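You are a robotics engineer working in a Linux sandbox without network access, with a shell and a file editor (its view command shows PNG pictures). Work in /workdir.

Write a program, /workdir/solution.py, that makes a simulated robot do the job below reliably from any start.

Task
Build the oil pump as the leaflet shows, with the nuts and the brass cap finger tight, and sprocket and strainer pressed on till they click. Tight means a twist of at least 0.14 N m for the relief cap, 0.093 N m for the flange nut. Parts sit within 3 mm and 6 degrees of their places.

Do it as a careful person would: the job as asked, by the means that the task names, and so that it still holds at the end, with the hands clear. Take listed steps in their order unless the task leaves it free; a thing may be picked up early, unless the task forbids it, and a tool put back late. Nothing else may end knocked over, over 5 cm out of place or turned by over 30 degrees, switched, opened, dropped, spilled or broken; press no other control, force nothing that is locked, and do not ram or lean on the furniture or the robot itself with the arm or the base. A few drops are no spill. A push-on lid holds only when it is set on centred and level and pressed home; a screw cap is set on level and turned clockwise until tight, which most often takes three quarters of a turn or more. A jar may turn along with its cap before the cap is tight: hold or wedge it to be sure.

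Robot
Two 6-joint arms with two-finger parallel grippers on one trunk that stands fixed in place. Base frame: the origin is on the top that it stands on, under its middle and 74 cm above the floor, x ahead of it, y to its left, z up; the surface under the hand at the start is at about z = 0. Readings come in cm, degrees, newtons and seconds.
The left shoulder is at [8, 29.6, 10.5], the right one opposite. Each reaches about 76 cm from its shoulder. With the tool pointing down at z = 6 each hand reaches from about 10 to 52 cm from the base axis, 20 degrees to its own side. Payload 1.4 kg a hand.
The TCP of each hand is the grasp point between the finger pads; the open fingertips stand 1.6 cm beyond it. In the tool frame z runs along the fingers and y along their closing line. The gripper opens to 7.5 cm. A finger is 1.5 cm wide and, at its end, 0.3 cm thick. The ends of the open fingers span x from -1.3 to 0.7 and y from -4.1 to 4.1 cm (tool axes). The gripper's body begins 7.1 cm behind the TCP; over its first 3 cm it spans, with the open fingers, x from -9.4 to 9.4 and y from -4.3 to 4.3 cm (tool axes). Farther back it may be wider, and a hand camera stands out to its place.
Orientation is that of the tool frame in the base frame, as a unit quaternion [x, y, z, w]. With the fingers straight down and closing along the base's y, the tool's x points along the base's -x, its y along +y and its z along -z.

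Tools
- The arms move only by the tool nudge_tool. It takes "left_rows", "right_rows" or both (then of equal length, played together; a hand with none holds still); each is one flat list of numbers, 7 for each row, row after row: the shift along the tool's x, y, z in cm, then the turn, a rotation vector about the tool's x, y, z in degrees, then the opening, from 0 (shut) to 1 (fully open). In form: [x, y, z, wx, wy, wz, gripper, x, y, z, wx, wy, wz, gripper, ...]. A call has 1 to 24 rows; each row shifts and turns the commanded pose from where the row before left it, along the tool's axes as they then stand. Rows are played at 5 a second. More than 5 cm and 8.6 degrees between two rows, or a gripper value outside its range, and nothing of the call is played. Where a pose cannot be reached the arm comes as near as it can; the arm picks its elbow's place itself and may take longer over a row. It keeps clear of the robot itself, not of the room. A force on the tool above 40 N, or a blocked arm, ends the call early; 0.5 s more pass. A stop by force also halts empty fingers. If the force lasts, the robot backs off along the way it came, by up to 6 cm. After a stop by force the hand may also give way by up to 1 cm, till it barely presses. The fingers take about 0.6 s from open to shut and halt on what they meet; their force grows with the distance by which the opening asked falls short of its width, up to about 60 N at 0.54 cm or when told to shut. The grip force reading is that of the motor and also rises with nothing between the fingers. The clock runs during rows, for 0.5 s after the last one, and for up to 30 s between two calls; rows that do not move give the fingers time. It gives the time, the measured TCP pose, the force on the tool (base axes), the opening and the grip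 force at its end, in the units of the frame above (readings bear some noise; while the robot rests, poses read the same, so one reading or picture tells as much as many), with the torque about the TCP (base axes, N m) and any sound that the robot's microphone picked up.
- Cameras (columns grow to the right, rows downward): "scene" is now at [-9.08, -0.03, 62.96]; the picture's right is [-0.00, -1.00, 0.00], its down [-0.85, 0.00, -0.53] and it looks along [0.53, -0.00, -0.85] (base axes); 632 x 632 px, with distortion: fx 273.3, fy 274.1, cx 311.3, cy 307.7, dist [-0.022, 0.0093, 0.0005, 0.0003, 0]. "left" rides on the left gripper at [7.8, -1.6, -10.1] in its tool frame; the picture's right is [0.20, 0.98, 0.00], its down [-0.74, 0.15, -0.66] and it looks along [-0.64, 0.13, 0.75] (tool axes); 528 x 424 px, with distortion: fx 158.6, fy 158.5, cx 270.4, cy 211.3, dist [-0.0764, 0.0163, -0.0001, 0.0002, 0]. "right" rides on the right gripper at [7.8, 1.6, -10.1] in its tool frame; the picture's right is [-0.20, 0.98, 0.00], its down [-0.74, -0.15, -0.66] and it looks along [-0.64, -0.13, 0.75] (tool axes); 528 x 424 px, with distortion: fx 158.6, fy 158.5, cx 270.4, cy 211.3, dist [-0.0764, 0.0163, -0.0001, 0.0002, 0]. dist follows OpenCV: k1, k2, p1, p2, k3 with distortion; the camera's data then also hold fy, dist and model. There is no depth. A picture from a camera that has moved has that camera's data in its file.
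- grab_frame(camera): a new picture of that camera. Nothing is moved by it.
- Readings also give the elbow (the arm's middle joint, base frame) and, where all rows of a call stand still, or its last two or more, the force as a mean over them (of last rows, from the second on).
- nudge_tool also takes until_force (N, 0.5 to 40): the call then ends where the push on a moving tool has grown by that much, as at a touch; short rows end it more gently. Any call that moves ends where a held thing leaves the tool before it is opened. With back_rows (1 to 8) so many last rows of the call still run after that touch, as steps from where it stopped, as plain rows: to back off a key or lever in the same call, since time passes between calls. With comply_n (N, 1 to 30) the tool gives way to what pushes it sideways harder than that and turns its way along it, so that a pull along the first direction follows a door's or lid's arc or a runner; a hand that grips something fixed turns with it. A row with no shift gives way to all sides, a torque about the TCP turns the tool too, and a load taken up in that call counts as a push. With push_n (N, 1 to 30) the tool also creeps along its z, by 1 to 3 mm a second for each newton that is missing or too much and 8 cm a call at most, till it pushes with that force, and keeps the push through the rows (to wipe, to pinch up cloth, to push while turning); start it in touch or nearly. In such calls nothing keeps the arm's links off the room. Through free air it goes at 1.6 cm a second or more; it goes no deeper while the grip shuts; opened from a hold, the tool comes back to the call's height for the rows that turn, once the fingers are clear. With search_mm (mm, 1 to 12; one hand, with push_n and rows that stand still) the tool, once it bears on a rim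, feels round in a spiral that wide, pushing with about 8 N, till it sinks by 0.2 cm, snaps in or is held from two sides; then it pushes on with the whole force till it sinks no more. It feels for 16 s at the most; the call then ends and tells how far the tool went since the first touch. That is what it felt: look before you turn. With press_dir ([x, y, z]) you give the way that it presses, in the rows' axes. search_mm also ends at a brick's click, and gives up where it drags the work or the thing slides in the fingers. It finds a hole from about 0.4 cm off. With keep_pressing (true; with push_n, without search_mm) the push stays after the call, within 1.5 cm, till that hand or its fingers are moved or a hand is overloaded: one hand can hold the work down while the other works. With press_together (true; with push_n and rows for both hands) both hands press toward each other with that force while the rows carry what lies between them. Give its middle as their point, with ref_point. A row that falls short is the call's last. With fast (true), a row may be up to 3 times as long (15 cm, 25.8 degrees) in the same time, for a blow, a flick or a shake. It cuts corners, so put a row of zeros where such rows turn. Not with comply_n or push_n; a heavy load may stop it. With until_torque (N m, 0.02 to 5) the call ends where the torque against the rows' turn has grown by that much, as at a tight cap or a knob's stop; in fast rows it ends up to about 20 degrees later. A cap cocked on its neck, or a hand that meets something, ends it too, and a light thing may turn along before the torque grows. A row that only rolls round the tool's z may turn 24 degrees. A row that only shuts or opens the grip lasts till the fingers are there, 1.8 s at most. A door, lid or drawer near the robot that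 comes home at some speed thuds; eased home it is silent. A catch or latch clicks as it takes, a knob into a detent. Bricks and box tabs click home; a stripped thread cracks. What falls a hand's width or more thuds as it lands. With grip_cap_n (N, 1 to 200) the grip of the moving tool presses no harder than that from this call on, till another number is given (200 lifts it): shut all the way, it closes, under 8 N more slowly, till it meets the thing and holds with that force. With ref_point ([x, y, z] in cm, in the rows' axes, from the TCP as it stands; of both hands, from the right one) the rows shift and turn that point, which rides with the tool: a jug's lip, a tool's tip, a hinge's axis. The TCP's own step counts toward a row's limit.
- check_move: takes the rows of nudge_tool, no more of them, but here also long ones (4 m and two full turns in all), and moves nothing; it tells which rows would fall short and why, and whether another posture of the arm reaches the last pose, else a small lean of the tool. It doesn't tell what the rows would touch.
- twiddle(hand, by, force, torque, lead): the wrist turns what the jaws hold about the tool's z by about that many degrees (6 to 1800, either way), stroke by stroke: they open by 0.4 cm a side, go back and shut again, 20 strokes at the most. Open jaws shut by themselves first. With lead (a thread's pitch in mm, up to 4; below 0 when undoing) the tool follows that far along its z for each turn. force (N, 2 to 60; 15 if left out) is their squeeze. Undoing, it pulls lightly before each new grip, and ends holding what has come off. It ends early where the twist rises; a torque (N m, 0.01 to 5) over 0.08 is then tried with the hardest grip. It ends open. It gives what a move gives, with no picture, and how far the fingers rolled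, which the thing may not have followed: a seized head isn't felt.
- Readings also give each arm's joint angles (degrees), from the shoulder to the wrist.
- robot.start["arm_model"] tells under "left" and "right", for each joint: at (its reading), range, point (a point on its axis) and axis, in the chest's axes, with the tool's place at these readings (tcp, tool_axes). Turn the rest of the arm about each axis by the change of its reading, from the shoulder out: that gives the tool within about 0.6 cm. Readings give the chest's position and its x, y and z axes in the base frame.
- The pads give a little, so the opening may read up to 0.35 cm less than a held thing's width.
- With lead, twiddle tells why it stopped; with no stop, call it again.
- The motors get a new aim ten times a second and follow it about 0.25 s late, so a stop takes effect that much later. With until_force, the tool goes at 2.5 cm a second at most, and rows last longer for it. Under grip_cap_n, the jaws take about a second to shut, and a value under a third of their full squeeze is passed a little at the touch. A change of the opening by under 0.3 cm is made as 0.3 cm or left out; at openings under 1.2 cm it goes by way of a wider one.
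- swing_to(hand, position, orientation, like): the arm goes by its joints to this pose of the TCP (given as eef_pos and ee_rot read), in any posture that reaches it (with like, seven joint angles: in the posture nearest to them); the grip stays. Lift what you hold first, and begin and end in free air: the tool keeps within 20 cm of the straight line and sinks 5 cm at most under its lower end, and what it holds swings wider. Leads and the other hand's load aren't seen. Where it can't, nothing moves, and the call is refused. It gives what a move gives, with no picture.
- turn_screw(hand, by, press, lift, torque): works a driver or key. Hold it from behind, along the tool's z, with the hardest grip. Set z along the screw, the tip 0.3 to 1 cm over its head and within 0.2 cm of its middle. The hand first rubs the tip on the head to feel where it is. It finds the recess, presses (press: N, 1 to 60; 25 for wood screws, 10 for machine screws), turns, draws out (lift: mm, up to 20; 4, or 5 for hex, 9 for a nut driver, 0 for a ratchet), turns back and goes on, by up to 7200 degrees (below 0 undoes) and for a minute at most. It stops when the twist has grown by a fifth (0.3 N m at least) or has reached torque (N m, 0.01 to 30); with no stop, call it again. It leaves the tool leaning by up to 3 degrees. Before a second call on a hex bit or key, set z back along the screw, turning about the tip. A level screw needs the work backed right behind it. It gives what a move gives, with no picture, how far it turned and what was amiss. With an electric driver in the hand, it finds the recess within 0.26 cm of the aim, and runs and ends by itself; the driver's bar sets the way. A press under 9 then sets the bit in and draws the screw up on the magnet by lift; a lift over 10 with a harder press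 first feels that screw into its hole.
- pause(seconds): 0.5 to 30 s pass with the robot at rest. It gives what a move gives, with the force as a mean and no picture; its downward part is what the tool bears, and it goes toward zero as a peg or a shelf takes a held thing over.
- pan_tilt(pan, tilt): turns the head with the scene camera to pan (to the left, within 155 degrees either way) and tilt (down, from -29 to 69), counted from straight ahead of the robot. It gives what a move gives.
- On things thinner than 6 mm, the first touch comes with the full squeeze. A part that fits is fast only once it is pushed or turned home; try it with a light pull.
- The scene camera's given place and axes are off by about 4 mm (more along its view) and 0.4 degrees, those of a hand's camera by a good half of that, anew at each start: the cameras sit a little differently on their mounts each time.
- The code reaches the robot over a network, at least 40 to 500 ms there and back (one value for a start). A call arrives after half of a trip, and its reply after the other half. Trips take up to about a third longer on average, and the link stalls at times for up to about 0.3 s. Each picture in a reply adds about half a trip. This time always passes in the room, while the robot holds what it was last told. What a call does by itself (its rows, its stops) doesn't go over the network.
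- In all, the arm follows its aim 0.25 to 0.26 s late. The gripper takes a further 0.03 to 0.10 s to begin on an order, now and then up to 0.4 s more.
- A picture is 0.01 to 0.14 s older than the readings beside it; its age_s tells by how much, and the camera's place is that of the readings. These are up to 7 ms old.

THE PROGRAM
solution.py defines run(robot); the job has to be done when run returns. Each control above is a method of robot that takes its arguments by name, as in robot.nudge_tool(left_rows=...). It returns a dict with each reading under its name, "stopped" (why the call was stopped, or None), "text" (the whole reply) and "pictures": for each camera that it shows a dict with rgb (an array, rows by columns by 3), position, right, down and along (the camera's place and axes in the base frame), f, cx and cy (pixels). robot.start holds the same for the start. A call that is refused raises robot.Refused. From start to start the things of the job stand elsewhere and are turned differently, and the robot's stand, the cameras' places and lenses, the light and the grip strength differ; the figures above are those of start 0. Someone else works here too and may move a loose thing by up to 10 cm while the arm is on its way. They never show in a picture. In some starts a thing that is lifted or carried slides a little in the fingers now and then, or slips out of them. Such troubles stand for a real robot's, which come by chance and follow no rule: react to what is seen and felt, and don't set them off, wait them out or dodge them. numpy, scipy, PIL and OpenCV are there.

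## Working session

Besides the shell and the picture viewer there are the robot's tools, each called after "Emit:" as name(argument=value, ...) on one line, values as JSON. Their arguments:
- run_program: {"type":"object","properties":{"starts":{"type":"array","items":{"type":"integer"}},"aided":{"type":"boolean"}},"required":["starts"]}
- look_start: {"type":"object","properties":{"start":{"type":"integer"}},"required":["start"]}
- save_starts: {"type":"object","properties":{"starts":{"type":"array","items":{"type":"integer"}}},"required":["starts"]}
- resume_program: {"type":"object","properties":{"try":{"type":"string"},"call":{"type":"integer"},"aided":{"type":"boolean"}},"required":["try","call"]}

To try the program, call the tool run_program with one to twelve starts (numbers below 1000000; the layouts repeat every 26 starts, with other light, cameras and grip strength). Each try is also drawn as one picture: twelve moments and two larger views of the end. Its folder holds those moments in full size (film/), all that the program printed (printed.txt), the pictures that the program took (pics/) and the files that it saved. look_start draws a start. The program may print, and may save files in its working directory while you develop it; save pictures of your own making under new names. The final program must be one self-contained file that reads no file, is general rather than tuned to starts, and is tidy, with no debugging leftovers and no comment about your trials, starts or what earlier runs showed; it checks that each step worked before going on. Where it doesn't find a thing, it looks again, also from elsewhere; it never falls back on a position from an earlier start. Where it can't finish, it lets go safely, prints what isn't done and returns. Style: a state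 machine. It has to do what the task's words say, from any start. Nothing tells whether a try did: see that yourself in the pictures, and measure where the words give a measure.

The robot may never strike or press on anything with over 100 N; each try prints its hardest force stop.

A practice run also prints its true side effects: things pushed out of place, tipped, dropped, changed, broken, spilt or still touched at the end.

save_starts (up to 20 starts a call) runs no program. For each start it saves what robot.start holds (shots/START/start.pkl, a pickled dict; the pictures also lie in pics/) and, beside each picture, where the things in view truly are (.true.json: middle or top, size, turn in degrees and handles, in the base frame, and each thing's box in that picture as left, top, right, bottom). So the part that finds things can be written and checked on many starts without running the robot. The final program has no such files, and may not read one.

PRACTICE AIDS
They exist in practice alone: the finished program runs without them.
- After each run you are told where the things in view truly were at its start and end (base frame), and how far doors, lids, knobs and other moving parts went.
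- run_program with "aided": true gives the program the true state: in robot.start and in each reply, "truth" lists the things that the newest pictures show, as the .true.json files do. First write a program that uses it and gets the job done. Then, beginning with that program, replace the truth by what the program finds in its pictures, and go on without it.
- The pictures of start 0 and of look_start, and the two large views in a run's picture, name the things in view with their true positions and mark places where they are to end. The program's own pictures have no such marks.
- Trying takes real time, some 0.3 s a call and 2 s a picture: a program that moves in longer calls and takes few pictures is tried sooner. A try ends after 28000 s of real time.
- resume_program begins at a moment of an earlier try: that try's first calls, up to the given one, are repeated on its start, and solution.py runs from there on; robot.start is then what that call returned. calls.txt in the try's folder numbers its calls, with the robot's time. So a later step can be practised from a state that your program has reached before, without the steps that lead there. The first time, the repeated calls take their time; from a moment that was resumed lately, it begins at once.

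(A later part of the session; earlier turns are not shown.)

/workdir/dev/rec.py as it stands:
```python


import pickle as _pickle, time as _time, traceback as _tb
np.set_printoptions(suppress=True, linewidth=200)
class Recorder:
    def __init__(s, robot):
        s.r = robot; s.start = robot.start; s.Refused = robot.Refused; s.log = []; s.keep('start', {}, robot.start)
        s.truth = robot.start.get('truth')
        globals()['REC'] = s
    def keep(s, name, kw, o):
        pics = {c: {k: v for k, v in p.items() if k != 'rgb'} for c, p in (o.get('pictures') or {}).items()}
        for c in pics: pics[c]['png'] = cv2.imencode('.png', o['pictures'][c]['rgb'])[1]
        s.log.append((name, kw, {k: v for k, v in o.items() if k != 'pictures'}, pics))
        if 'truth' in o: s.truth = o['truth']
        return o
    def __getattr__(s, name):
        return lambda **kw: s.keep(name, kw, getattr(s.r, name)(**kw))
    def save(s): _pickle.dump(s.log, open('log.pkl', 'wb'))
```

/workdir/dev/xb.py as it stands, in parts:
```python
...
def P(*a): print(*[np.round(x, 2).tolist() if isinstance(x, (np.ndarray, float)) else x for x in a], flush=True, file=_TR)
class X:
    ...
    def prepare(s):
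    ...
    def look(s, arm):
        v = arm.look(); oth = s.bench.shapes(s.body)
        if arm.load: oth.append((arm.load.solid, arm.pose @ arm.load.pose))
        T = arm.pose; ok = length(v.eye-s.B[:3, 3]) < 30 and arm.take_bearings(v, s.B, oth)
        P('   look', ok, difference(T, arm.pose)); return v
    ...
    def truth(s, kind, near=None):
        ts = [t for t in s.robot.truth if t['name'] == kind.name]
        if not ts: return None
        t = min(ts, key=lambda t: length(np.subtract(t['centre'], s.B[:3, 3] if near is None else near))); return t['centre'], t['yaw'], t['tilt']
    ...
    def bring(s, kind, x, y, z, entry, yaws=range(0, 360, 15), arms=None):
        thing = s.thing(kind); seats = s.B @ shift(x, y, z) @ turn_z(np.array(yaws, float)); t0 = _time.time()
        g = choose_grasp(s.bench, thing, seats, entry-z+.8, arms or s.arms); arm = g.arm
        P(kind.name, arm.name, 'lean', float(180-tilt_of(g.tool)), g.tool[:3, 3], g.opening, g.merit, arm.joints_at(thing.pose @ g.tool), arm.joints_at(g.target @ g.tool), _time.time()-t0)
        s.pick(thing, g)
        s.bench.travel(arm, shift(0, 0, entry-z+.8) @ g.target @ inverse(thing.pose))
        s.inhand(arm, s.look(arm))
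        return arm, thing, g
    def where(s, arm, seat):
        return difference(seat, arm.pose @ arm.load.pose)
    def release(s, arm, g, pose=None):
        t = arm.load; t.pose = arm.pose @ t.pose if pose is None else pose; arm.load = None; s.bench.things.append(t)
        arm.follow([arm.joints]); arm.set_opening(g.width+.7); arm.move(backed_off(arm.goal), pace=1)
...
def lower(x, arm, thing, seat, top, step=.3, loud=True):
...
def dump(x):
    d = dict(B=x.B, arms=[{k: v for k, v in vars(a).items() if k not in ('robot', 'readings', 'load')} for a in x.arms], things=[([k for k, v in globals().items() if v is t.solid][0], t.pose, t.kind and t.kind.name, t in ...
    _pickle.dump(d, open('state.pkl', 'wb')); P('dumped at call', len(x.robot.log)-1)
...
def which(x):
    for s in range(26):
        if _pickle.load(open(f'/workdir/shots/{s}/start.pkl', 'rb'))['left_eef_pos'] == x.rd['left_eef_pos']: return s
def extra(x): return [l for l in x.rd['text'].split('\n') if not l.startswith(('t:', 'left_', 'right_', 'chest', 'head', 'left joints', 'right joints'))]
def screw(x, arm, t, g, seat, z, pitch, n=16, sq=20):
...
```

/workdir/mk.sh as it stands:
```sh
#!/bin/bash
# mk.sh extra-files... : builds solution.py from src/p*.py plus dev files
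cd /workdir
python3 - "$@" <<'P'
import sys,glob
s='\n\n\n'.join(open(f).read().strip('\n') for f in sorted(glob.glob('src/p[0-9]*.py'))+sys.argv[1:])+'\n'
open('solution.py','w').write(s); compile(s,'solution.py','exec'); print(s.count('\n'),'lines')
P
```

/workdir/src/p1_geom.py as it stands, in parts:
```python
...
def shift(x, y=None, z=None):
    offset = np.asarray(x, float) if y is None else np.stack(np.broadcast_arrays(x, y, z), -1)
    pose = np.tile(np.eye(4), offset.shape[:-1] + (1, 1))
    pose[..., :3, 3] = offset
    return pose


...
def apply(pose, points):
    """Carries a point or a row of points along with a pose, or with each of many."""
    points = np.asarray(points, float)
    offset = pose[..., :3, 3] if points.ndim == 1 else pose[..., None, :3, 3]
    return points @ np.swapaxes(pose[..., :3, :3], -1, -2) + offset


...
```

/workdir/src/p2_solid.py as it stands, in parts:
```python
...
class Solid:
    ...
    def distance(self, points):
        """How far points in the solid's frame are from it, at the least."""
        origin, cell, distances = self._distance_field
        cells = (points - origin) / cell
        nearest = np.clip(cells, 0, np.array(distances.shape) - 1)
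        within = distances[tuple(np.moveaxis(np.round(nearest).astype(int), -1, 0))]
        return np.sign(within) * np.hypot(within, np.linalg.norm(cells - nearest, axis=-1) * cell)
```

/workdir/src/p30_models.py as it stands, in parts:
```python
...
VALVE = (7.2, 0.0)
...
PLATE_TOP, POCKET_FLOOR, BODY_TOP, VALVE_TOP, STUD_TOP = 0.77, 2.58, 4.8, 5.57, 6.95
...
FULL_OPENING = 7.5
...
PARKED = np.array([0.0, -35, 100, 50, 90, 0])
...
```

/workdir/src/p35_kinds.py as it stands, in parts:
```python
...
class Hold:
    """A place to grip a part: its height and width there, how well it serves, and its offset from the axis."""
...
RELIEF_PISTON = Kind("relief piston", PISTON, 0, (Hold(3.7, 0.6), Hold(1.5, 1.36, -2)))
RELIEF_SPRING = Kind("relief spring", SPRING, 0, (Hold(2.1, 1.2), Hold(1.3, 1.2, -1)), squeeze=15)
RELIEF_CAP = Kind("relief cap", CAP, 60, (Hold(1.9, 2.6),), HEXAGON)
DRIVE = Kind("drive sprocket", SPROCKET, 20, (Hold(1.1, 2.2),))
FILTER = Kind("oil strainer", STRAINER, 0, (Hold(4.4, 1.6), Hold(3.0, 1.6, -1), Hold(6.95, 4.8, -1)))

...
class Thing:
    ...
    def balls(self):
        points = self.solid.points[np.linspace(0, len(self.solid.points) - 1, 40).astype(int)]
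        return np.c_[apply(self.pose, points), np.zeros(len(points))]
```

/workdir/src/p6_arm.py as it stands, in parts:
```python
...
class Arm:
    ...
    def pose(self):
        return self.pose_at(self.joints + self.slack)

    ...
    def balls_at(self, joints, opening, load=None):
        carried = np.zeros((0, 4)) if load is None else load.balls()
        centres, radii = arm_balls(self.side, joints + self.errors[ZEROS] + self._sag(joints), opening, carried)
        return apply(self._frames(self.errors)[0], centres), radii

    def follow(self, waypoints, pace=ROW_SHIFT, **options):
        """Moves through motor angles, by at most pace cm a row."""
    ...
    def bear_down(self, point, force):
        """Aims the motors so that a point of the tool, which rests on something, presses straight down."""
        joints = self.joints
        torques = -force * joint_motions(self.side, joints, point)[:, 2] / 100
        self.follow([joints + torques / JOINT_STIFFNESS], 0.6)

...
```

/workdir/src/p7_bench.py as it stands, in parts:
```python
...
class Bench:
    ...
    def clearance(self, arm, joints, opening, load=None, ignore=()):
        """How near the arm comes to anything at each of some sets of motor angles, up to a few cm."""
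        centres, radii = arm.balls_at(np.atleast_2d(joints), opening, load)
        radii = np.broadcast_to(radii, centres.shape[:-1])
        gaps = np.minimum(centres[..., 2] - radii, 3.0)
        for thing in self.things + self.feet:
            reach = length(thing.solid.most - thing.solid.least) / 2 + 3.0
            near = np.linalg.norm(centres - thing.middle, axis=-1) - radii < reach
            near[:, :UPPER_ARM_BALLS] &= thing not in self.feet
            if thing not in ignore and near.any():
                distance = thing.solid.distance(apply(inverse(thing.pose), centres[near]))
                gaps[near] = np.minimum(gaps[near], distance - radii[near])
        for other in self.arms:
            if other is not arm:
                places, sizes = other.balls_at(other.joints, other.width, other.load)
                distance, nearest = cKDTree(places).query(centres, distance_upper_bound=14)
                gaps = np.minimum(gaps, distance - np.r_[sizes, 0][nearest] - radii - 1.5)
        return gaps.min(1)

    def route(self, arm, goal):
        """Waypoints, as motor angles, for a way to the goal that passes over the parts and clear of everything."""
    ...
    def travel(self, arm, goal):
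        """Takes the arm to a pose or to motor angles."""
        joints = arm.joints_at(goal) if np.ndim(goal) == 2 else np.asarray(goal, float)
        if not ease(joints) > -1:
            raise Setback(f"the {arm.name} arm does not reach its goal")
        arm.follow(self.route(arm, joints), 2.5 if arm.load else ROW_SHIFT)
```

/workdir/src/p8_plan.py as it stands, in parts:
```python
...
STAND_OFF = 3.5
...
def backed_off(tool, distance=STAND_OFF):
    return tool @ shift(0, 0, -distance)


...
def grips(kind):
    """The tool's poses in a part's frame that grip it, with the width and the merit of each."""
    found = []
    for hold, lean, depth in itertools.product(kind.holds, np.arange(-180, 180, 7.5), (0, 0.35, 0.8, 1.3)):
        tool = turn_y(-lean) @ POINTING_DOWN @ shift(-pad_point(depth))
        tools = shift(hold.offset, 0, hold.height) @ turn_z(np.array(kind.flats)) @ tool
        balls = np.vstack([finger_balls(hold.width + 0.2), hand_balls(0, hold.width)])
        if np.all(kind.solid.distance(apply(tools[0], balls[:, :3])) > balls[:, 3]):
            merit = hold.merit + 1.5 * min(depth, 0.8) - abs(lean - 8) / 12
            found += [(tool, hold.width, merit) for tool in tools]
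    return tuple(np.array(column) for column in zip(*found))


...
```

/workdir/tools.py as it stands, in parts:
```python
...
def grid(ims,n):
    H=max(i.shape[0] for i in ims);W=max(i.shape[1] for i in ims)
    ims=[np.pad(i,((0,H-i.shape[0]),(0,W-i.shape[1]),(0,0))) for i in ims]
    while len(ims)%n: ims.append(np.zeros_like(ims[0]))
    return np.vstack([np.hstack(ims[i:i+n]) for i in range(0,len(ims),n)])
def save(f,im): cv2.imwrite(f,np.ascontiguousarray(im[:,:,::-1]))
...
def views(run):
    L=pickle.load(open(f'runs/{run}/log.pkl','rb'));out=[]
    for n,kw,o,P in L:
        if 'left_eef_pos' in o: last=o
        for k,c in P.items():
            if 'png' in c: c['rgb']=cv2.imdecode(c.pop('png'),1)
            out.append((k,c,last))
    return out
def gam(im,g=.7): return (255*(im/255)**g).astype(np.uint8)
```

```bash
cd /workdir && for s in 8 10 12 5; do echo == $s; tail -n +9 runs/016_start$s/trace.txt | cut -c1-210 | sed 's/, / /g' | head -42; done
```

```text
== 8
relief piston left lean 15.0 [-0.12 -0.12 4.74] 2.4 3.33 [26.97 52.11 45.46 66.03 88.21 3.55] [43.87 38.28 63.2 62.43 90.74 13.78] 0.74
   see relief piston 0.46 [0.43 -0.53 0.0 0.0 0.0 -0.0]
   see relief piston 0.42 [-0.06 0.05 -0.05 -0.03 -0.02 0.0]
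   miss [0.04 0.1 0.22 -0.09 0.01 0.29]
   grip 0.46 0.6 52.0 [0.02 0.0 0.27]
   look True [0.02 -0.03 -0.04 0.42 0.03 0.03]
   inhand 0.59 96 [0.03 -0.01 0.01] [0.07 0.14 -0.02] [0.05 0.02 0.07 0.28 0.93 0.3]
   look True [0.03 -0.03 0.01 0.14 -0.03 0.03]
  aligned [-0.0 0.04 3.19 -0.13 -0.12 0.02] ([39.0 -2.1 8.2] -76.0 0)
   [-0.01 0.08 2.65 0.11 0.07 0.04] [-0.08 0.05 -0.08] [1.4 -1.7 0.9 0.02 0.02 -0.01]
   [0.08 -0.01 2.51 -0.19 -0.22 0.03] [-0.02 -0.03 0.28] [1.9 -2.5 4.0 0.07 0.02 -0.02]
   [0.1 -0.03 2.42 -0.39 -0.41 0.03] [-0.03 -0.04 0.69] [0.1 -0.6 2.7 0.12 0.02 0.03]
   [0.09 -0.02 2.34 -0.69 -0.69 0.02] [-0.07 -0.02 1.1] [1.3 -1.7 5.8 0.1 0.06 -0.01]
   look True [0.0 -0.07 0.1 0.14 -0.0 -0.0]
   inhand 0.58 92 [0.0 0.0 -0.0] [0.02 -0.01 -0.0] [0.05 0.02 0.07 0.28 0.92 0.3]
[0.09 -0.08 2.44 -0.57 -0.69 0.02] ([39.0 -2.2 7.3] -76.0 1)
   look True [0.03 0.03 0.0 -0.01 -0.13 0.07]
([39.0 -2.2 7.3] -76.0 1)
relief spring left lean 22.5 [-0.03 0.11 1.78] 3.0 4.42 [73.23 48.56 58.72 48.52 91.2 11.07] [44.47 30.15 73.84 52.51 92.44 13.67] 1.66
== 10
relief piston right lean 60.0 [-0.61 -0.61 4.31] 2.4 -3.46 [-17.1 4.11 140.31 -29.18 86.32 -1.41] [10.36 -1.19 132.24 7.57 37.07 -45.92] 4.28
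   see relief piston 0.43 [1.23 -0.98 0.04 0.0 -0.0 -0.0]
   see relief piston 0.43 [-0.4 0.02 0.23 0.01 0.0 -0.0]
   miss [0.04 0.04 -0.04 -0.09 -0.17 0.04]
   grip 0.44 0.6 37.6 [0.15 0.0 -0.05]
   look True [0.03 -0.03 0.0 0.23 0.1 -0.16]
   inhand 0.48 123 [-0.1 -0.0 -0.02] [0.01 0.08 -0.02] [0.03 0.02 0.07 0.29 0.96 0.28]
   look True [-0.01 -0.04 -0.06 0.06 0.15 -0.21]
  aligned [-0.15 -0.02 3.1 -0.24 0.21 0.17] ([38.5 -13.2 8.0] 28.0 3)
   [0.07 0.02 2.89 -0.19 -0.12 0.18] [-0.06 -0.12 0.1] [0.0 -0.5 1.1 -0.03 0.07 -0.03]
   [0.3 0.13 2.77 0.09 -0.79 0.32] [0.15 -0.02 0.48] [0.8 0.0 1.1 0.01 -0.01 0.02]
   [0.5 0.28 2.73 0.58 -1.72 0.57] [0.31 0.07 0.92] [-0.1 -0.9 2.9 -0.04 0.01 -0.02]
   look True [0.06 -0.04 0.07 0.22 -0.12 -0.19]
   inhand 0.43 117 [-0.01 -0.02 -0.01] [0.02 0.15 -0.04] [0.03 0.02 0.07 0.29 0.96 0.28]
[0.58 0.23 2.82 0.64 -1.85 0.38] ([39.1 -13.0 7.7] 28.0 1)
   look True [-0.01 0.04 -0.05 0.13 0.07 -0.17]
([39.2 -13.0 7.7] 28.0 0)
relief spring right lean 7.5 [0.13 0.03 2.33] 3.0 5.77 [15.14 21.94 100.15 46.04 89.81 9.07] [28.75 21.65 82.9 63.64 90.18 13.76] 0.75
   see relief spring 0.7 [-0.0 -0.44 -0.01 0.0 -0.0 0.0]
   see relief spring 0.73 [0.09 -0.01 -0.13 0.0 -0.06 0.0]
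   miss [0.09 -0.04 0.02 0.07 -0.11 -0.07]
   grip 1.16 1.2 17.2 [0.15 0.0 0.06]
   look True [-0.04 0.0 0.02 0.18 0.06 -0.05]
   inhand 0.69 52 [0.05 -0.02 0.0] [0.05 0.12 -0.01] [0.05 0.02 0.06 0.29 0.89 0.3]
   look True [-0.01 0.04 -0.03 0.22 0.06 -0.17]
  aligned [0.09 -0.01 2.58 -0.02 -0.16 0.04] ([38.9 -12.2 11.7] -180.0 0)
   [-0.11 -0.12 1.91 -0.27 0.35 0.05] [-0.07 -0.09 -0.02] [2.0 0.4 1.4 0.0 0.01 -0.02]
   [-0.07 -0.1 1.37 -0.29 0.35 0.06] [-0.02 -0.07 -0.06] [1.2 1.3 1.2 -0.02 0.03 -0.02]
   [-0.07 -0.1 1.35 -0.13 0.03 0.08] [-0.04 -0.06 0.42] [3.4 1.9 5.2 -0.07 0.03 0.0]
   [-0.06 -0.07 1.3 -0.02 -0.19 0.09] [-0.05 -0.03 0.87] [4.2 1.3 7.6 -0.14 0.09 0.0]
   [-0.05 -0.06 1.25 0.32 -0.84 0.1] [-0.04 -0.07 1.32] [2.0 1.4 9.3 -0.19 0.1 -0.04]
   look True [-0.02 0.02 0.08 0.2 -0.02 0.21]
   inhand 0.7 53 [0.02 -0.01 -0.01] [0.04 -0.02 -0.01] [0.05 0.02 0.06 0.29 0.89 0.3]
[-0.08 -0.05 1.33 0.48 -0.89 0.32] ([38.7 -12.2 10.5] -180.0 1)
   look True [-0.0 -0.01 -0.03 -0.08 0.05 -0.02]
([37.5 -10.2 5.4] -149.0 90)
dumped at call 94
relief cap right lean 7.5 [-0.07 0.11 2.13] 4.4 5.15 [21.4 -19.0 142.5 47.57 94.84 52.38] [29.66 22.09 89.17 56.56 88.71 -0.02] 0.1
   see relief cap 0.73 [-0.04 -0.4 -0.03 -0.0 -0.0 -2.15]
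   see relief cap 0.71 [0.02 -0.06 -0.12 -0.04 0.03 0.46]
   miss [-0.0 -0.01 -0.08 -0.12 0.1 0.37]
   grip 2.58 2.6 35.0 [0.05 0.0 -0.1]
== 12
   look True [-0.1 -0.06 0.05 0.01 0.11 0.08]
lying 0.75
oil strainer left lean 75.0 [-0.27 0.0 6.92] 6.6 -1.25 [52.75 28.69 90.65 62.13 88.58 54.05] [29.45 3.75 139.82 -37.65 89.35 -0.38] 1.36
   see oil strainer 0.78 [-0.02 0.05 -0.02 0.0 -0.0 -0.0]
   see oil strainer 0.71 [-0.0 -0.04 -0.02 0.07 -0.04 -0.0]
   miss [-0.04 0.02 -0.06 -0.26 -0.13 -0.16]
   grip 4.62 4.8 59.3 [-0.03 0.0 -0.09]
   look True [0.01 0.01 0.01 0.12 -0.01 0.08]
   inhand 0.78 186 [-0.04 0.01 -0.01] [-0.01 -0.05 0.06] [0.01 0.01 0.03 0.29 0.54 0.2]
   look True [0.01 0.03 0.05 0.03 -0.03 0.01]
  aligned [0.03 -0.02 1.86 -0.01 0.03 -0.1] ([44.9 7.4 8.8] 180.0 1)
   [0.19 -0.12 1.92 -0.2 -0.34 -0.06] [-0.01 0.12 -0.04] [0.9 0.4 -0.1 0.0 0.01 0.0]
   [0.03 -0.1 1.57 -0.19 -0.33 -0.13] [-0.07 0.08 -0.08] [0.1 0.7 1.4 0.03 0.04 -0.01]
   [0.02 -0.11 1.32 -0.21 -0.32 -0.17] [-0.03 0.08 -0.03] [0.5 0.2 0.8 0.03 -0.01 0.0]
   [0.11 -0.16 1.26 -0.43 -0.7 -0.18] [0.02 0.06 0.22] [-1.0 1.2 1.3 0.05 0.04 -0.04]
   [0.18 -0.15 1.24 -0.68 -1.22 -0.05] [-0.0 0.06 0.5] [-5.3 4.7 3.1 0.17 0.23 -0.08]
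   [0.18 -0.12 1.22 -0.79 -1.46 0.05] [-0.03 0.09 0.78] [-3.5 2.7 4.4 0.14 0.22 -0.07]
   [0.2 -0.15 1.19 -0.97 -1.74 -0.0] [-0.04 0.09 1.05] [-3.8 3.3 4.2 0.16 0.24 -0.03]
   look True [0.02 0.03 0.08 -0.08 -0.01 0.07]
   inhand 0.83 136 [0.01 -0.0 -0.01] [-0.01 0.22 0.01] [0.02 0.01 0.04 0.3 0.56 0.21]
[0.19 -0.12 1.27 -0.93 -1.57 0.07] ([45.0 7.4 8.3] 180.0 1)
5 [-0.25 0.16 0.13 0.07 0.13 0.12] [2.0 -1.2 0.6 -0.12 -0.14 -0.01] [-1.56 0.83 -3.51 3.67 6.56 -0.06] []
([44.9 7.5 7.2] -180.0 2)
10 [-0.4 0.31 -0.27 0.37 0.54 0.28] [2.1 -1.0 8.0 0.01 -0.06 -0.01] [-4.02 2.38 -8.16 8.91 15.61 0.08] []
([44.9 7.5 7.1] -180.0 3)
14 [-0.47 0.35 -0.48 0.45 0.6 0.35] [4.2 -3.0 11.7 0.05 -0.05 0.04] [-6.23 3.83 -11.12 12.75 22.19 0.31] ['heard: snap']
([44.9 7.5 7.1] -180.0 3)
   look True [0.01 0.06 -0.05 0.18 0.16 0.19]
([45.0 7.4 7.0] -180.0 0)
== 5
   look True [0.02 0.15 0.12 -0.11 -0.23 -0.0]
lying 0.77
oil strainer right lean 60.0 [-0.48 -0.83 4.84] 2.2 -11.02 [50.01 64.25 52.86 8.66 68.38 -108.52] [25.78 49.85 71.83 41.14 32.12 105.9] 0.89
   see oil strainer 0.73 [-0.09 0.06 -0.0 0.0 0.0 -0.0]
   see oil strainer 0.52 [-0.0 0.0 0.0 0.01 0.0 -0.0]
   miss [0.02 0.11 0.21 0.2 -0.12 0.0]
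   grip 0.0 1.6 38.8 [0.07 0.0 -0.04]
   look True [-0.07 -0.11 0.0 0.06 0.16 0.09]
   inhand 0.18 101 [0.04 -0.0 0.0] [-0.0 -0.01 -0.01] [0.05 0.02 0.06 0.3 0.88 0.29]
   look True [0.0 -0.01 0.01 0.11 0.04 -0.02]
  aligned [0.14 0.11 1.98 0.18 -0.43 -0.01] ([50.4 28.2 1.7] 97.0 76)
   [0.18 0.13 1.89 0.23 -0.49 -0.0] [0.04 0.06 0.27] [-0.4 -1.5 0.6 0.01 0.02 -0.01]
   [0.01 0.05 1.42 0.16 -0.33 -0.0] [-0.03 0.04 0.11] [0.8 0.0 0.9 0.02 0.04 -0.02]
   [-0.03 0.03 1.31 0.2 -0.41 -0.01] [-0.03 0.02 0.28] [0.4 -0.6 1.3 0.02 0.01 0.01]
   [0.05 0.0 1.15 0.22 -0.47 0.03] [0.04 -0.02 0.43] [4.3 1.2 0.7 -0.04 0.02 -0.03]
   [0.03 -0.01 0.71 0.2 -0.44 0.02] [-0.03 0.02 0.28] [2.1 0.8 0.7 0.02 0.05 0.02]
   [-0.03 -0.05 0.46 0.25 -0.52 -0.1] [-0.11 0.01 0.33] [1.0 0.2 1.1 0.01 0.04 0.01]
   [-0.02 -0.04 0.22 0.21 -0.48 -0.03] [-0.06 -0.03 0.4] [0.0 -0.8 0.6 -0.01 0.05 0.0]
   [0.05 -0.01 -0.21 0.24 -0.5 -0.1] [0.01 -0.0 0.27] [-1.6 -0.5 0.6 0.01 0.06 -0.03]
   [0.09 0.01 -0.46 0.22 -0.47 -0.09] [0.01 0.06 0.32] [0.0 -0.6 -0.2 0.02 0.05 0.03]
   [0.07 -0.01 -0.7 0.16 -0.41 -0.03] [0.0 0.04 0.37] [-0.5 -0.2 0.3 0.0 0.01 -0.04]
   [-0.01 -0.06 -1.17 0.16 -0.48 -0.07] [-0.09 0.01 0.21] [0.5 -0.5 0.4 -0.02 0.05 -0.02]
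   [-0.07 -0.08 -1.49 0.1 -0.24 -0.06] [-0.1 -0.05 0.2] [-3.7 -0.3 1.7 -0.01 0.04 -0.03]
   [-0.02 -0.04 -1.5 0.26 -0.41 -0.02] [-0.07 -0.02 0.49] [-2.4 -1.3 1.4 -0.07 -0.01 -0.02]
   [0.1 0.03 -1.53 0.56 -0.84 -0.01] [-0.02 0.07 0.76] [-0.2 0.2 0.7 0.01 0.03 0.02]
   [0.09 0.08 -1.53 0.85 -0.87 0.01] [0.01 0.06 1.05] [-1.0 -0.3 1.3 0.02 0.08 0.03]
   look True [0.01 -0.07 0.08 0.16 0.08 0.02]
   inhand 0.15 98 [-0.0 -0.01 -0.02] [-0.01 0.23 -0.02] [0.05 0.02 0.06 0.3 0.89 0.29]
[0.1 0.01 -1.44 1.25 -0.75 0.04] ([50.4 28.2 1.7] 97.0 76)
5 [0.07 -0.02 -1.63 1.01 -0.47 -0.02] [2.6 -1.1 6.4 -0.22 0.02 -0.01] [-0.16 -0.74 -3.27 -5.7 1.76 -1.48] []
([50.4 28.2 1.7] 97.0 76)
10 [0.04 -0.08 -1.77 0.53 -0.07 -0.12] [1.2 0.2 11.0 -0.26 -0.04 -0.01] [-0.77 -1.51 -6.68 -11.49 3.63 -2.32] []
([50.4 28.2 1.7] 97.0 76)
14 [0.05 -0.19 -1.89 -0.27 0.22 -0.34] [3.3 -0.9 15.5 -0.38 -0.08 0.01] [-1.34 -2.43 -9.29 -15.95 5.02 -2.64] []
([50.4 28.2 1.7] 97.0 76)
18 [-0.03 -0.28 -2.11 -0.83 0.69 -0.44] [-1.0 0.5 19.3 -0.28 -0.01 0.01] [-1.98 -3.47 -11.64 -21.04 6.32 -2.97] []
([50.4 28.2 1.7] 97.0 76)
22 [-0.17 -0.44 -2.39 -1.63 0.96 -0.62] [2.4 1.2 22.7 -0.19 0.04 0.11] [-2.75 -4.61 -13.87 -25.54 7.52 -2.68] []
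([50.4 28.2 1.7] 97.0 76)
26 [-0.26 -0.54 -2.82 -2.48 1.67 -0.68] [-1.3 0.4 26.1 -0.28 -0.02 0.06] [-3.78 -6.0 -15.82 -30.26 8.35 -2.46] []
([50.4 28.2 1.7] 97.0 76)
30 [-0.25 -0.7 -3.23 -3.92 1.61 -0.96] [-3.7 -1.5 29.6 -0.24 0.02 0.01] [-4.83 -7.42 -17.76 -34.19 9.69 -1.59] []
```

```bash
cd /workdir && ls tmp/*.png | head -30; ls runs/016_start8/pics | tail -8; cat > dev/d3.py <<'E'
import sys; sys.path.insert(0,'/workdir')
from lib import *
ims=[]
V=views('016_start8')
for k,c,o in V[-6:]:
    ims.append(cv2.resize(gam(c['rgb'][110:230,190:330][::-1,::-1]),None,fx=3.7,fy=3.7,interpolation=cv2.INTER_CUBIC))
save('tmp/a.png',grid(ims,3))
E
python3 dev/d3.py
```

```text
tmp/a.png
tmp/b.png
tmp/scenes0.png
tmp/scenes1.png
tmp/scenes2.png
tmp/scenes3.png
tmp/scenes4.png
052_left.json
052_left.png
060_left.json
060_left.png
072_left.json
072_left.png
077_left.json
077_left.png
```

View /workdir/tmp/a.png

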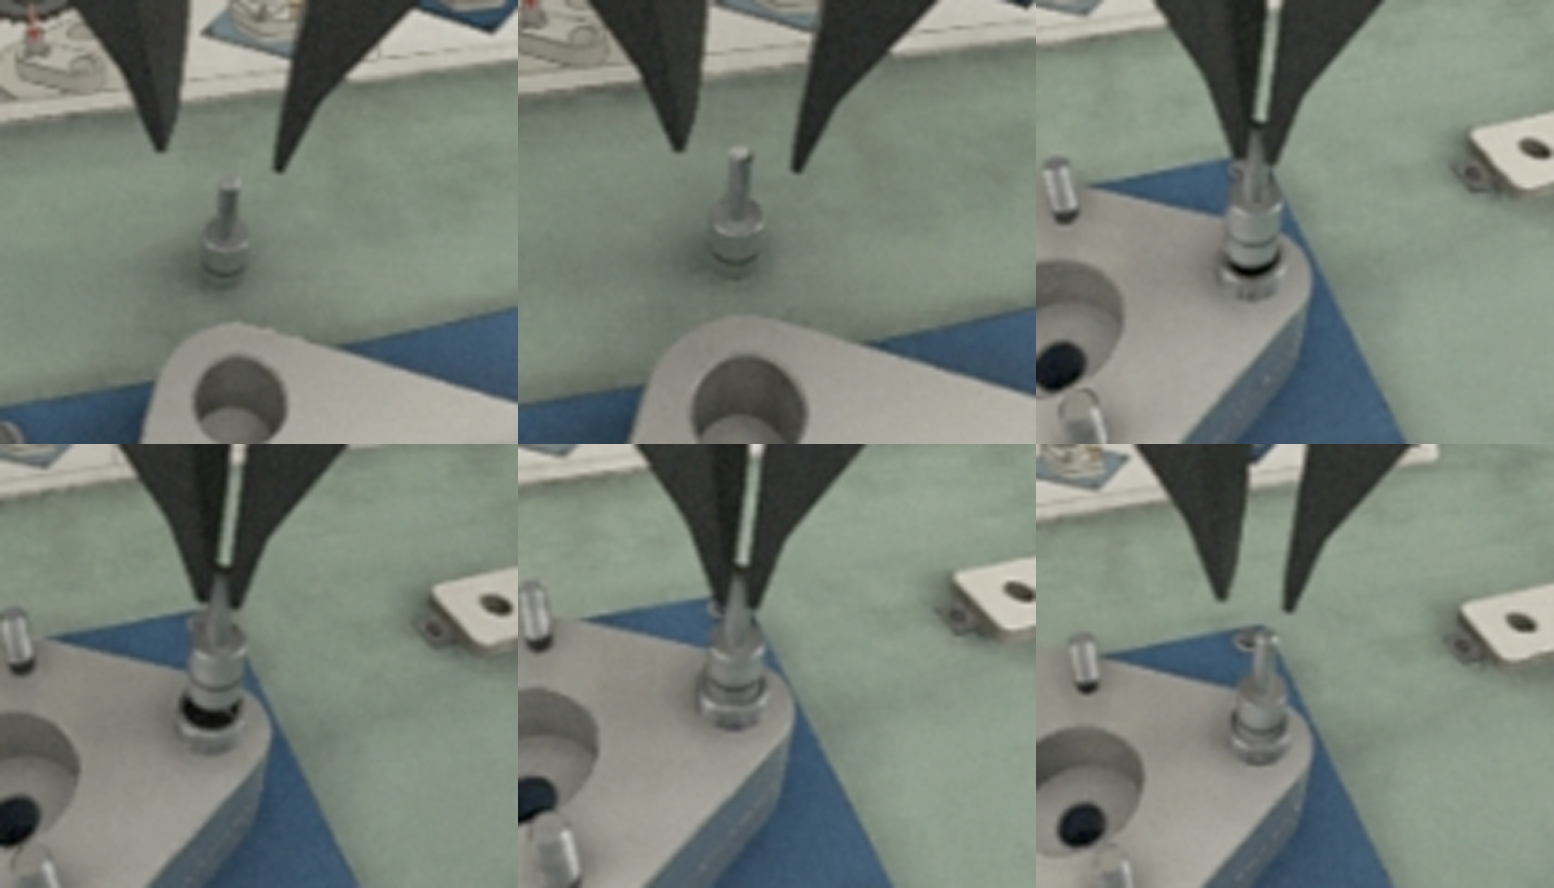

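```bash
cd /workdir && python3 - <<'E'
s=open('src/p7_bench.py').read()
s=s.replace("places, sizes = other.balls_at(other.joints, other.width, other.load)","places, sizes = other.balls_at(PARKED, FULL_OPENING)")
s=s.replace('''        """Takes the arm to a pose or to motor angles."""
''','''        """Takes the arm to a pose or to motor angles, with the other one parked."""
        for other in self.arms:
            if other is not arm and not other.is_parked:
                other.follow(self.route(other, PARKED))
''')
open('src/p7_bench.py','w').write(s)
s=open('src/p8_plan.py').read()
s=s.replace('''        if np.all(kind.solid.distance(apply(tools[0], balls[:, :3])) > balls[:, 3]):
''','''        way_in = backed_off(tools[0], np.linspace(0, STAND_OFF, 8))
        if np.all(kind.solid.distance(apply(way_in, balls[:, :3])) > balls[:, 3]):
''')
open('src/p8_plan.py','w').write(s)
s=open('src/p35_kinds.py').read()
s=s.replace("(Hold(4.4, 1.6), Hold(3.0, 1.6, -1), Hold(6.95, 4.8, -1)))","(Hold(6.95, 4.8), Hold(3.4, 1.6, -2)), squeeze=60)")
open('src/p35_kinds.py','w').write(s)
E
cat > dev/x4.py <<'E'
def press(x, arm, t, seat, forces):
    for F in forces:
        try: arm.bear_down(t.pose[:3, 3], F)
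        except Setback as e: P(str(e))
        arm.look(); P(F, x.where(arm, seat), x.F(arm), extra(x), x.truth(t.kind))
        if 'snap' in x.rd['text']: break
def go(x):
    s = which(x); x.prepare()
    arm, t, g = x.bring(RELIEF_PISTON, *VALVE, 2.7, VALVE_TOP)
    lower(x, arm, t, g.target, VALVE_TOP-2.7, .5); press(x, arm, t, g.target, (2, 3, 4, 5, 6, 8, 10)); x.release(arm, g); x.look(arm); tr = x.truth(RELIEF_PISTON); P(tr)
    z = tr[0][2]-2.1 if tr else 2.7; t.pose = x.B @ shift(*VALVE, z)
    if z > 4.5: return
    arm, t, g = x.bring(RELIEF_SPRING, *VALVE, z+2, z+4.2)
    lower(x, arm, t, g.target, 2.2, .5); press(x, arm, t, g.target, (2, 3, 4)); x.release(arm, g); x.look(arm); P(x.truth(RELIEF_SPRING)); dump(x)
    arm, t, g = x.bring(RELIEF_CAP, *VALVE, BODY_TOP, 7.5)
    lower(x, arm, t, g.target, 2.7, .5); press(x, arm, t, g.target, (2, 4, 6, 8)); arm.follow([arm.joints])
    screw(x, arm, t, g, g.target, x.where(arm, g.target)[2], .1); x.release(arm, g); x.look(arm); P(x.truth(RELIEF_CAP))
E
./mk.sh dev/rec.py dev/xb.py dev/x4.py
```

```text
1364 lines
```

Emit:
run_program(starts=[8,10,12], aided=true)

```text
start 8: the program ran to its end; ended at 295 s after 250 calls; force stops 0; side effects: none; picture: runs/017_start8/film.png
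truly, at the start (base frame, cm): long shaft gear middle [51.7, 39.9, 3.7], turned 145.0 degrees; short shaft gear middle [52.9, 25.7, 2.4], turned 27.0 degrees; pump cover middle [26.6, 7.8, 1.1], turned -131.0 degrees; relief piston middle [51.1, 6.1, 2.1], turned -69.0 degrees; relief spring middle [21.4, -20.6, 1.3], turned 13.0 degrees; flange nut middle [30.9, -8.8, 0.6], turned 29.0 degrees; flange nut middle [23.2, -9.1, 0.6], turned 111.0 degrees; flange nut middle [38.0, -18.4, 0.6], turned -159.0 degrees; relief cap middle [21.6, -28.3, 1.5], turned -148.0 degrees; drive sprocket middle [31.8, 26.1, 0.7], turned 77.0 degrees; oil strainer middle [41.3, 42.4, 1.6], turned 126.0 degrees; leaflet middle [69.7, -3.0, 13.3], turned -87.0 degrees; engine oil bottle middle [73.0, -55.0, 10.2], turned -89.0 degrees
truly, at the end (base frame, cm): long shaft gear middle [51.7, 39.9, 3.7], turned 145.0 degrees; short shaft gear middle [52.9, 25.7, 2.4], turned 27.0 degrees; pump cover middle [26.6, 7.8, 1.1], turned -131.0 degrees; relief piston middle [39.0, -2.2, 4.9], turned -117.0 degrees; flange nut middle [30.9, -8.8, 0.6], turned 29.0 degrees; flange nut middle [23.2, -9.1, 0.6], turned 111.0 degrees; flange nut middle [38.0, -18.4, 0.6], turned -159.0 degrees; relief cap middle [39.0, -2.2, 6.3], turned -66.0 degrees; drive sprocket middle [31.8, 26.1, 0.7], turned 77.0 degrees; oil strainer middle [41.3, 42.4, 1.6], turned 126.0 degrees; leaflet middle [69.7, -3.0, 13.3], turned -87.0 degrees

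start 10: the program crashed; ended at 109 s after 78 calls; force stops 0; side effects: none; picture: runs/017_start10/film.png
truly, at the start (base frame, cm): long shaft gear middle [30.6, 0.8, 3.7], turned 60.0 degrees; short shaft gear middle [35.8, 22.2, 1.8], turned 88.0 degrees; pump cover middle [27.1, 12.7, 1.1], turned -179.0 degrees; relief piston middle [48.4, -41.9, 2.1], turned -59.0 degrees; relief spring middle [41.0, -20.8, 1.3], turned 171.0 degrees; flange nut middle [29.6, -21.1, 0.6], turned 173.0 degrees; flange nut middle [50.3, -37.0, 0.6], turned 166.0 degrees; flange nut middle [47.2, -21.8, 0.6], turned 111.0 degrees; relief cap middle [22.3, -22.6, 1.5], turned 29.0 degrees; drive sprocket middle [50.0, 20.8, 0.7], turned 136.0 degrees; oil strainer middle [37.3, 37.0, 1.6], turned 105.0 degrees; leaflet middle [70.0, 1.4, 13.3], turned -86.0 degrees; white grease can middle [73.0, 57.0, 9.7], turned -89.0 degrees; white grease can cap middle [73.0, 57.0, 18.7], turned -89.0 degrees
truly, at the end (base frame, cm): long shaft gear middle [30.6, 0.8, 3.7], turned 60.0 degrees; short shaft gear middle [35.8, 22.2, 1.8], turned 88.0 degrees; pump cover middle [27.1, 12.7, 1.1], turned -179.0 degrees; relief piston middle [48.2, -41.8, 2.1], turned -43.0 degrees; relief spring middle [41.0, -20.8, 1.3], turned 171.0 degrees; flange nut middle [29.6, -21.1, 0.6], turned 173.0 degrees; flange nut middle [50.3, -37.0, 0.6], turned 166.0 degrees; flange nut middle [47.2, -21.8, 0.6], turned 111.0 degrees; relief cap middle [22.3, -22.6, 1.5], turned 29.0 degrees; drive sprocket middle [50.0, 20.8, 0.7], turned 136.0 degrees; oil strainer middle [37.3, 37.0, 1.6], turned 105.0 degrees; leaflet middle [70.0, 1.4, 13.3], turned -86.0 degrees
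Traceback (most recent call last):
  File "solution.py", line 1272, in run
    try: go(X(robot))
         ~~^^^^^^^^^^
  File "solution.py", line 1360, in go
    arm, t, g = x.bring(RELIEF_SPRING, *VALVE, z+2, z+4.2)
                ~~~~~~~^^^^^^^^^^^^^^^^^^^^^^^^^^^^^^^^^^^
  File "solution.py", line 1258, in bring
    g = choose_grasp(s.bench, thing, seats, entry-z+.8, arms or s.arms); arm = g.arm
                                                                               ^^^^^
AttributeError: 'NoneType' object has no attribute 'arm'

start 12: the program ran to its end; ended at 283 s after 241 calls; force stops 0; side effects: none; picture: runs/017_start12/film.png
truly, at the start (base frame, cm): long shaft gear middle [22.7, 36.6, 3.7], turned 77.0 degrees; short shaft gear middle [40.7, 18.1, 2.4], turned -125.0 degrees; pump cover middle [21.0, 19.6, 1.1], turned 51.0 degrees; relief piston middle [29.6, -4.9, 2.1], turned -158.0 degrees; relief spring middle [34.0, -37.9, 1.3], turned -53.0 degrees; flange nut middle [51.5, 0.8, 0.6], turned -133.0 degrees; flange nut middle [15.3, 1.6, 0.6], turned -58.0 degrees; flange nut middle [23.6, -14.2, 0.6], turned 127.0 degrees; relief cap middle [44.6, -34.5, 1.5], turned 13.0 degrees; drive sprocket middle [51.7, 25.8, 0.7], turned -80.0 degrees; oil strainer middle [21.4, -1.3, 1.6], turned -111.0 degrees; leaflet middle [68.4, -1.5, 13.3], turned -91.0 degrees; engine oil bottle middle [73.0, -55.0, 10.2], turned -89.0 degrees
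truly, at the end (base frame, cm): long shaft gear middle [22.7, 36.6, 3.7], turned 77.0 degrees; short shaft gear middle [40.7, 18.1, 2.4], turned -125.0 degrees; pump cover middle [21.0, 19.6, 1.1], turned 51.0 degrees; relief piston middle [39.0, -2.2, 4.7], turned -166.0 degrees; flange nut middle [51.5, 0.8, 0.6], turned -133.0 degrees; flange nut middle [15.3, 1.6, 0.6], turned -58.0 degrees; flange nut middle [23.6, -14.2, 0.6], turned 127.0 degrees; relief cap middle [39.0, -2.2, 6.3], turned -14.0 degrees; drive sprocket middle [51.7, 25.8, 0.7], turned -80.0 degrees; oil strainer middle [21.4, -1.3, 1.6], turned -111.0 degrees; leaflet middle [68.4, -1.5, 13.3], turned -91.0 degrees
```

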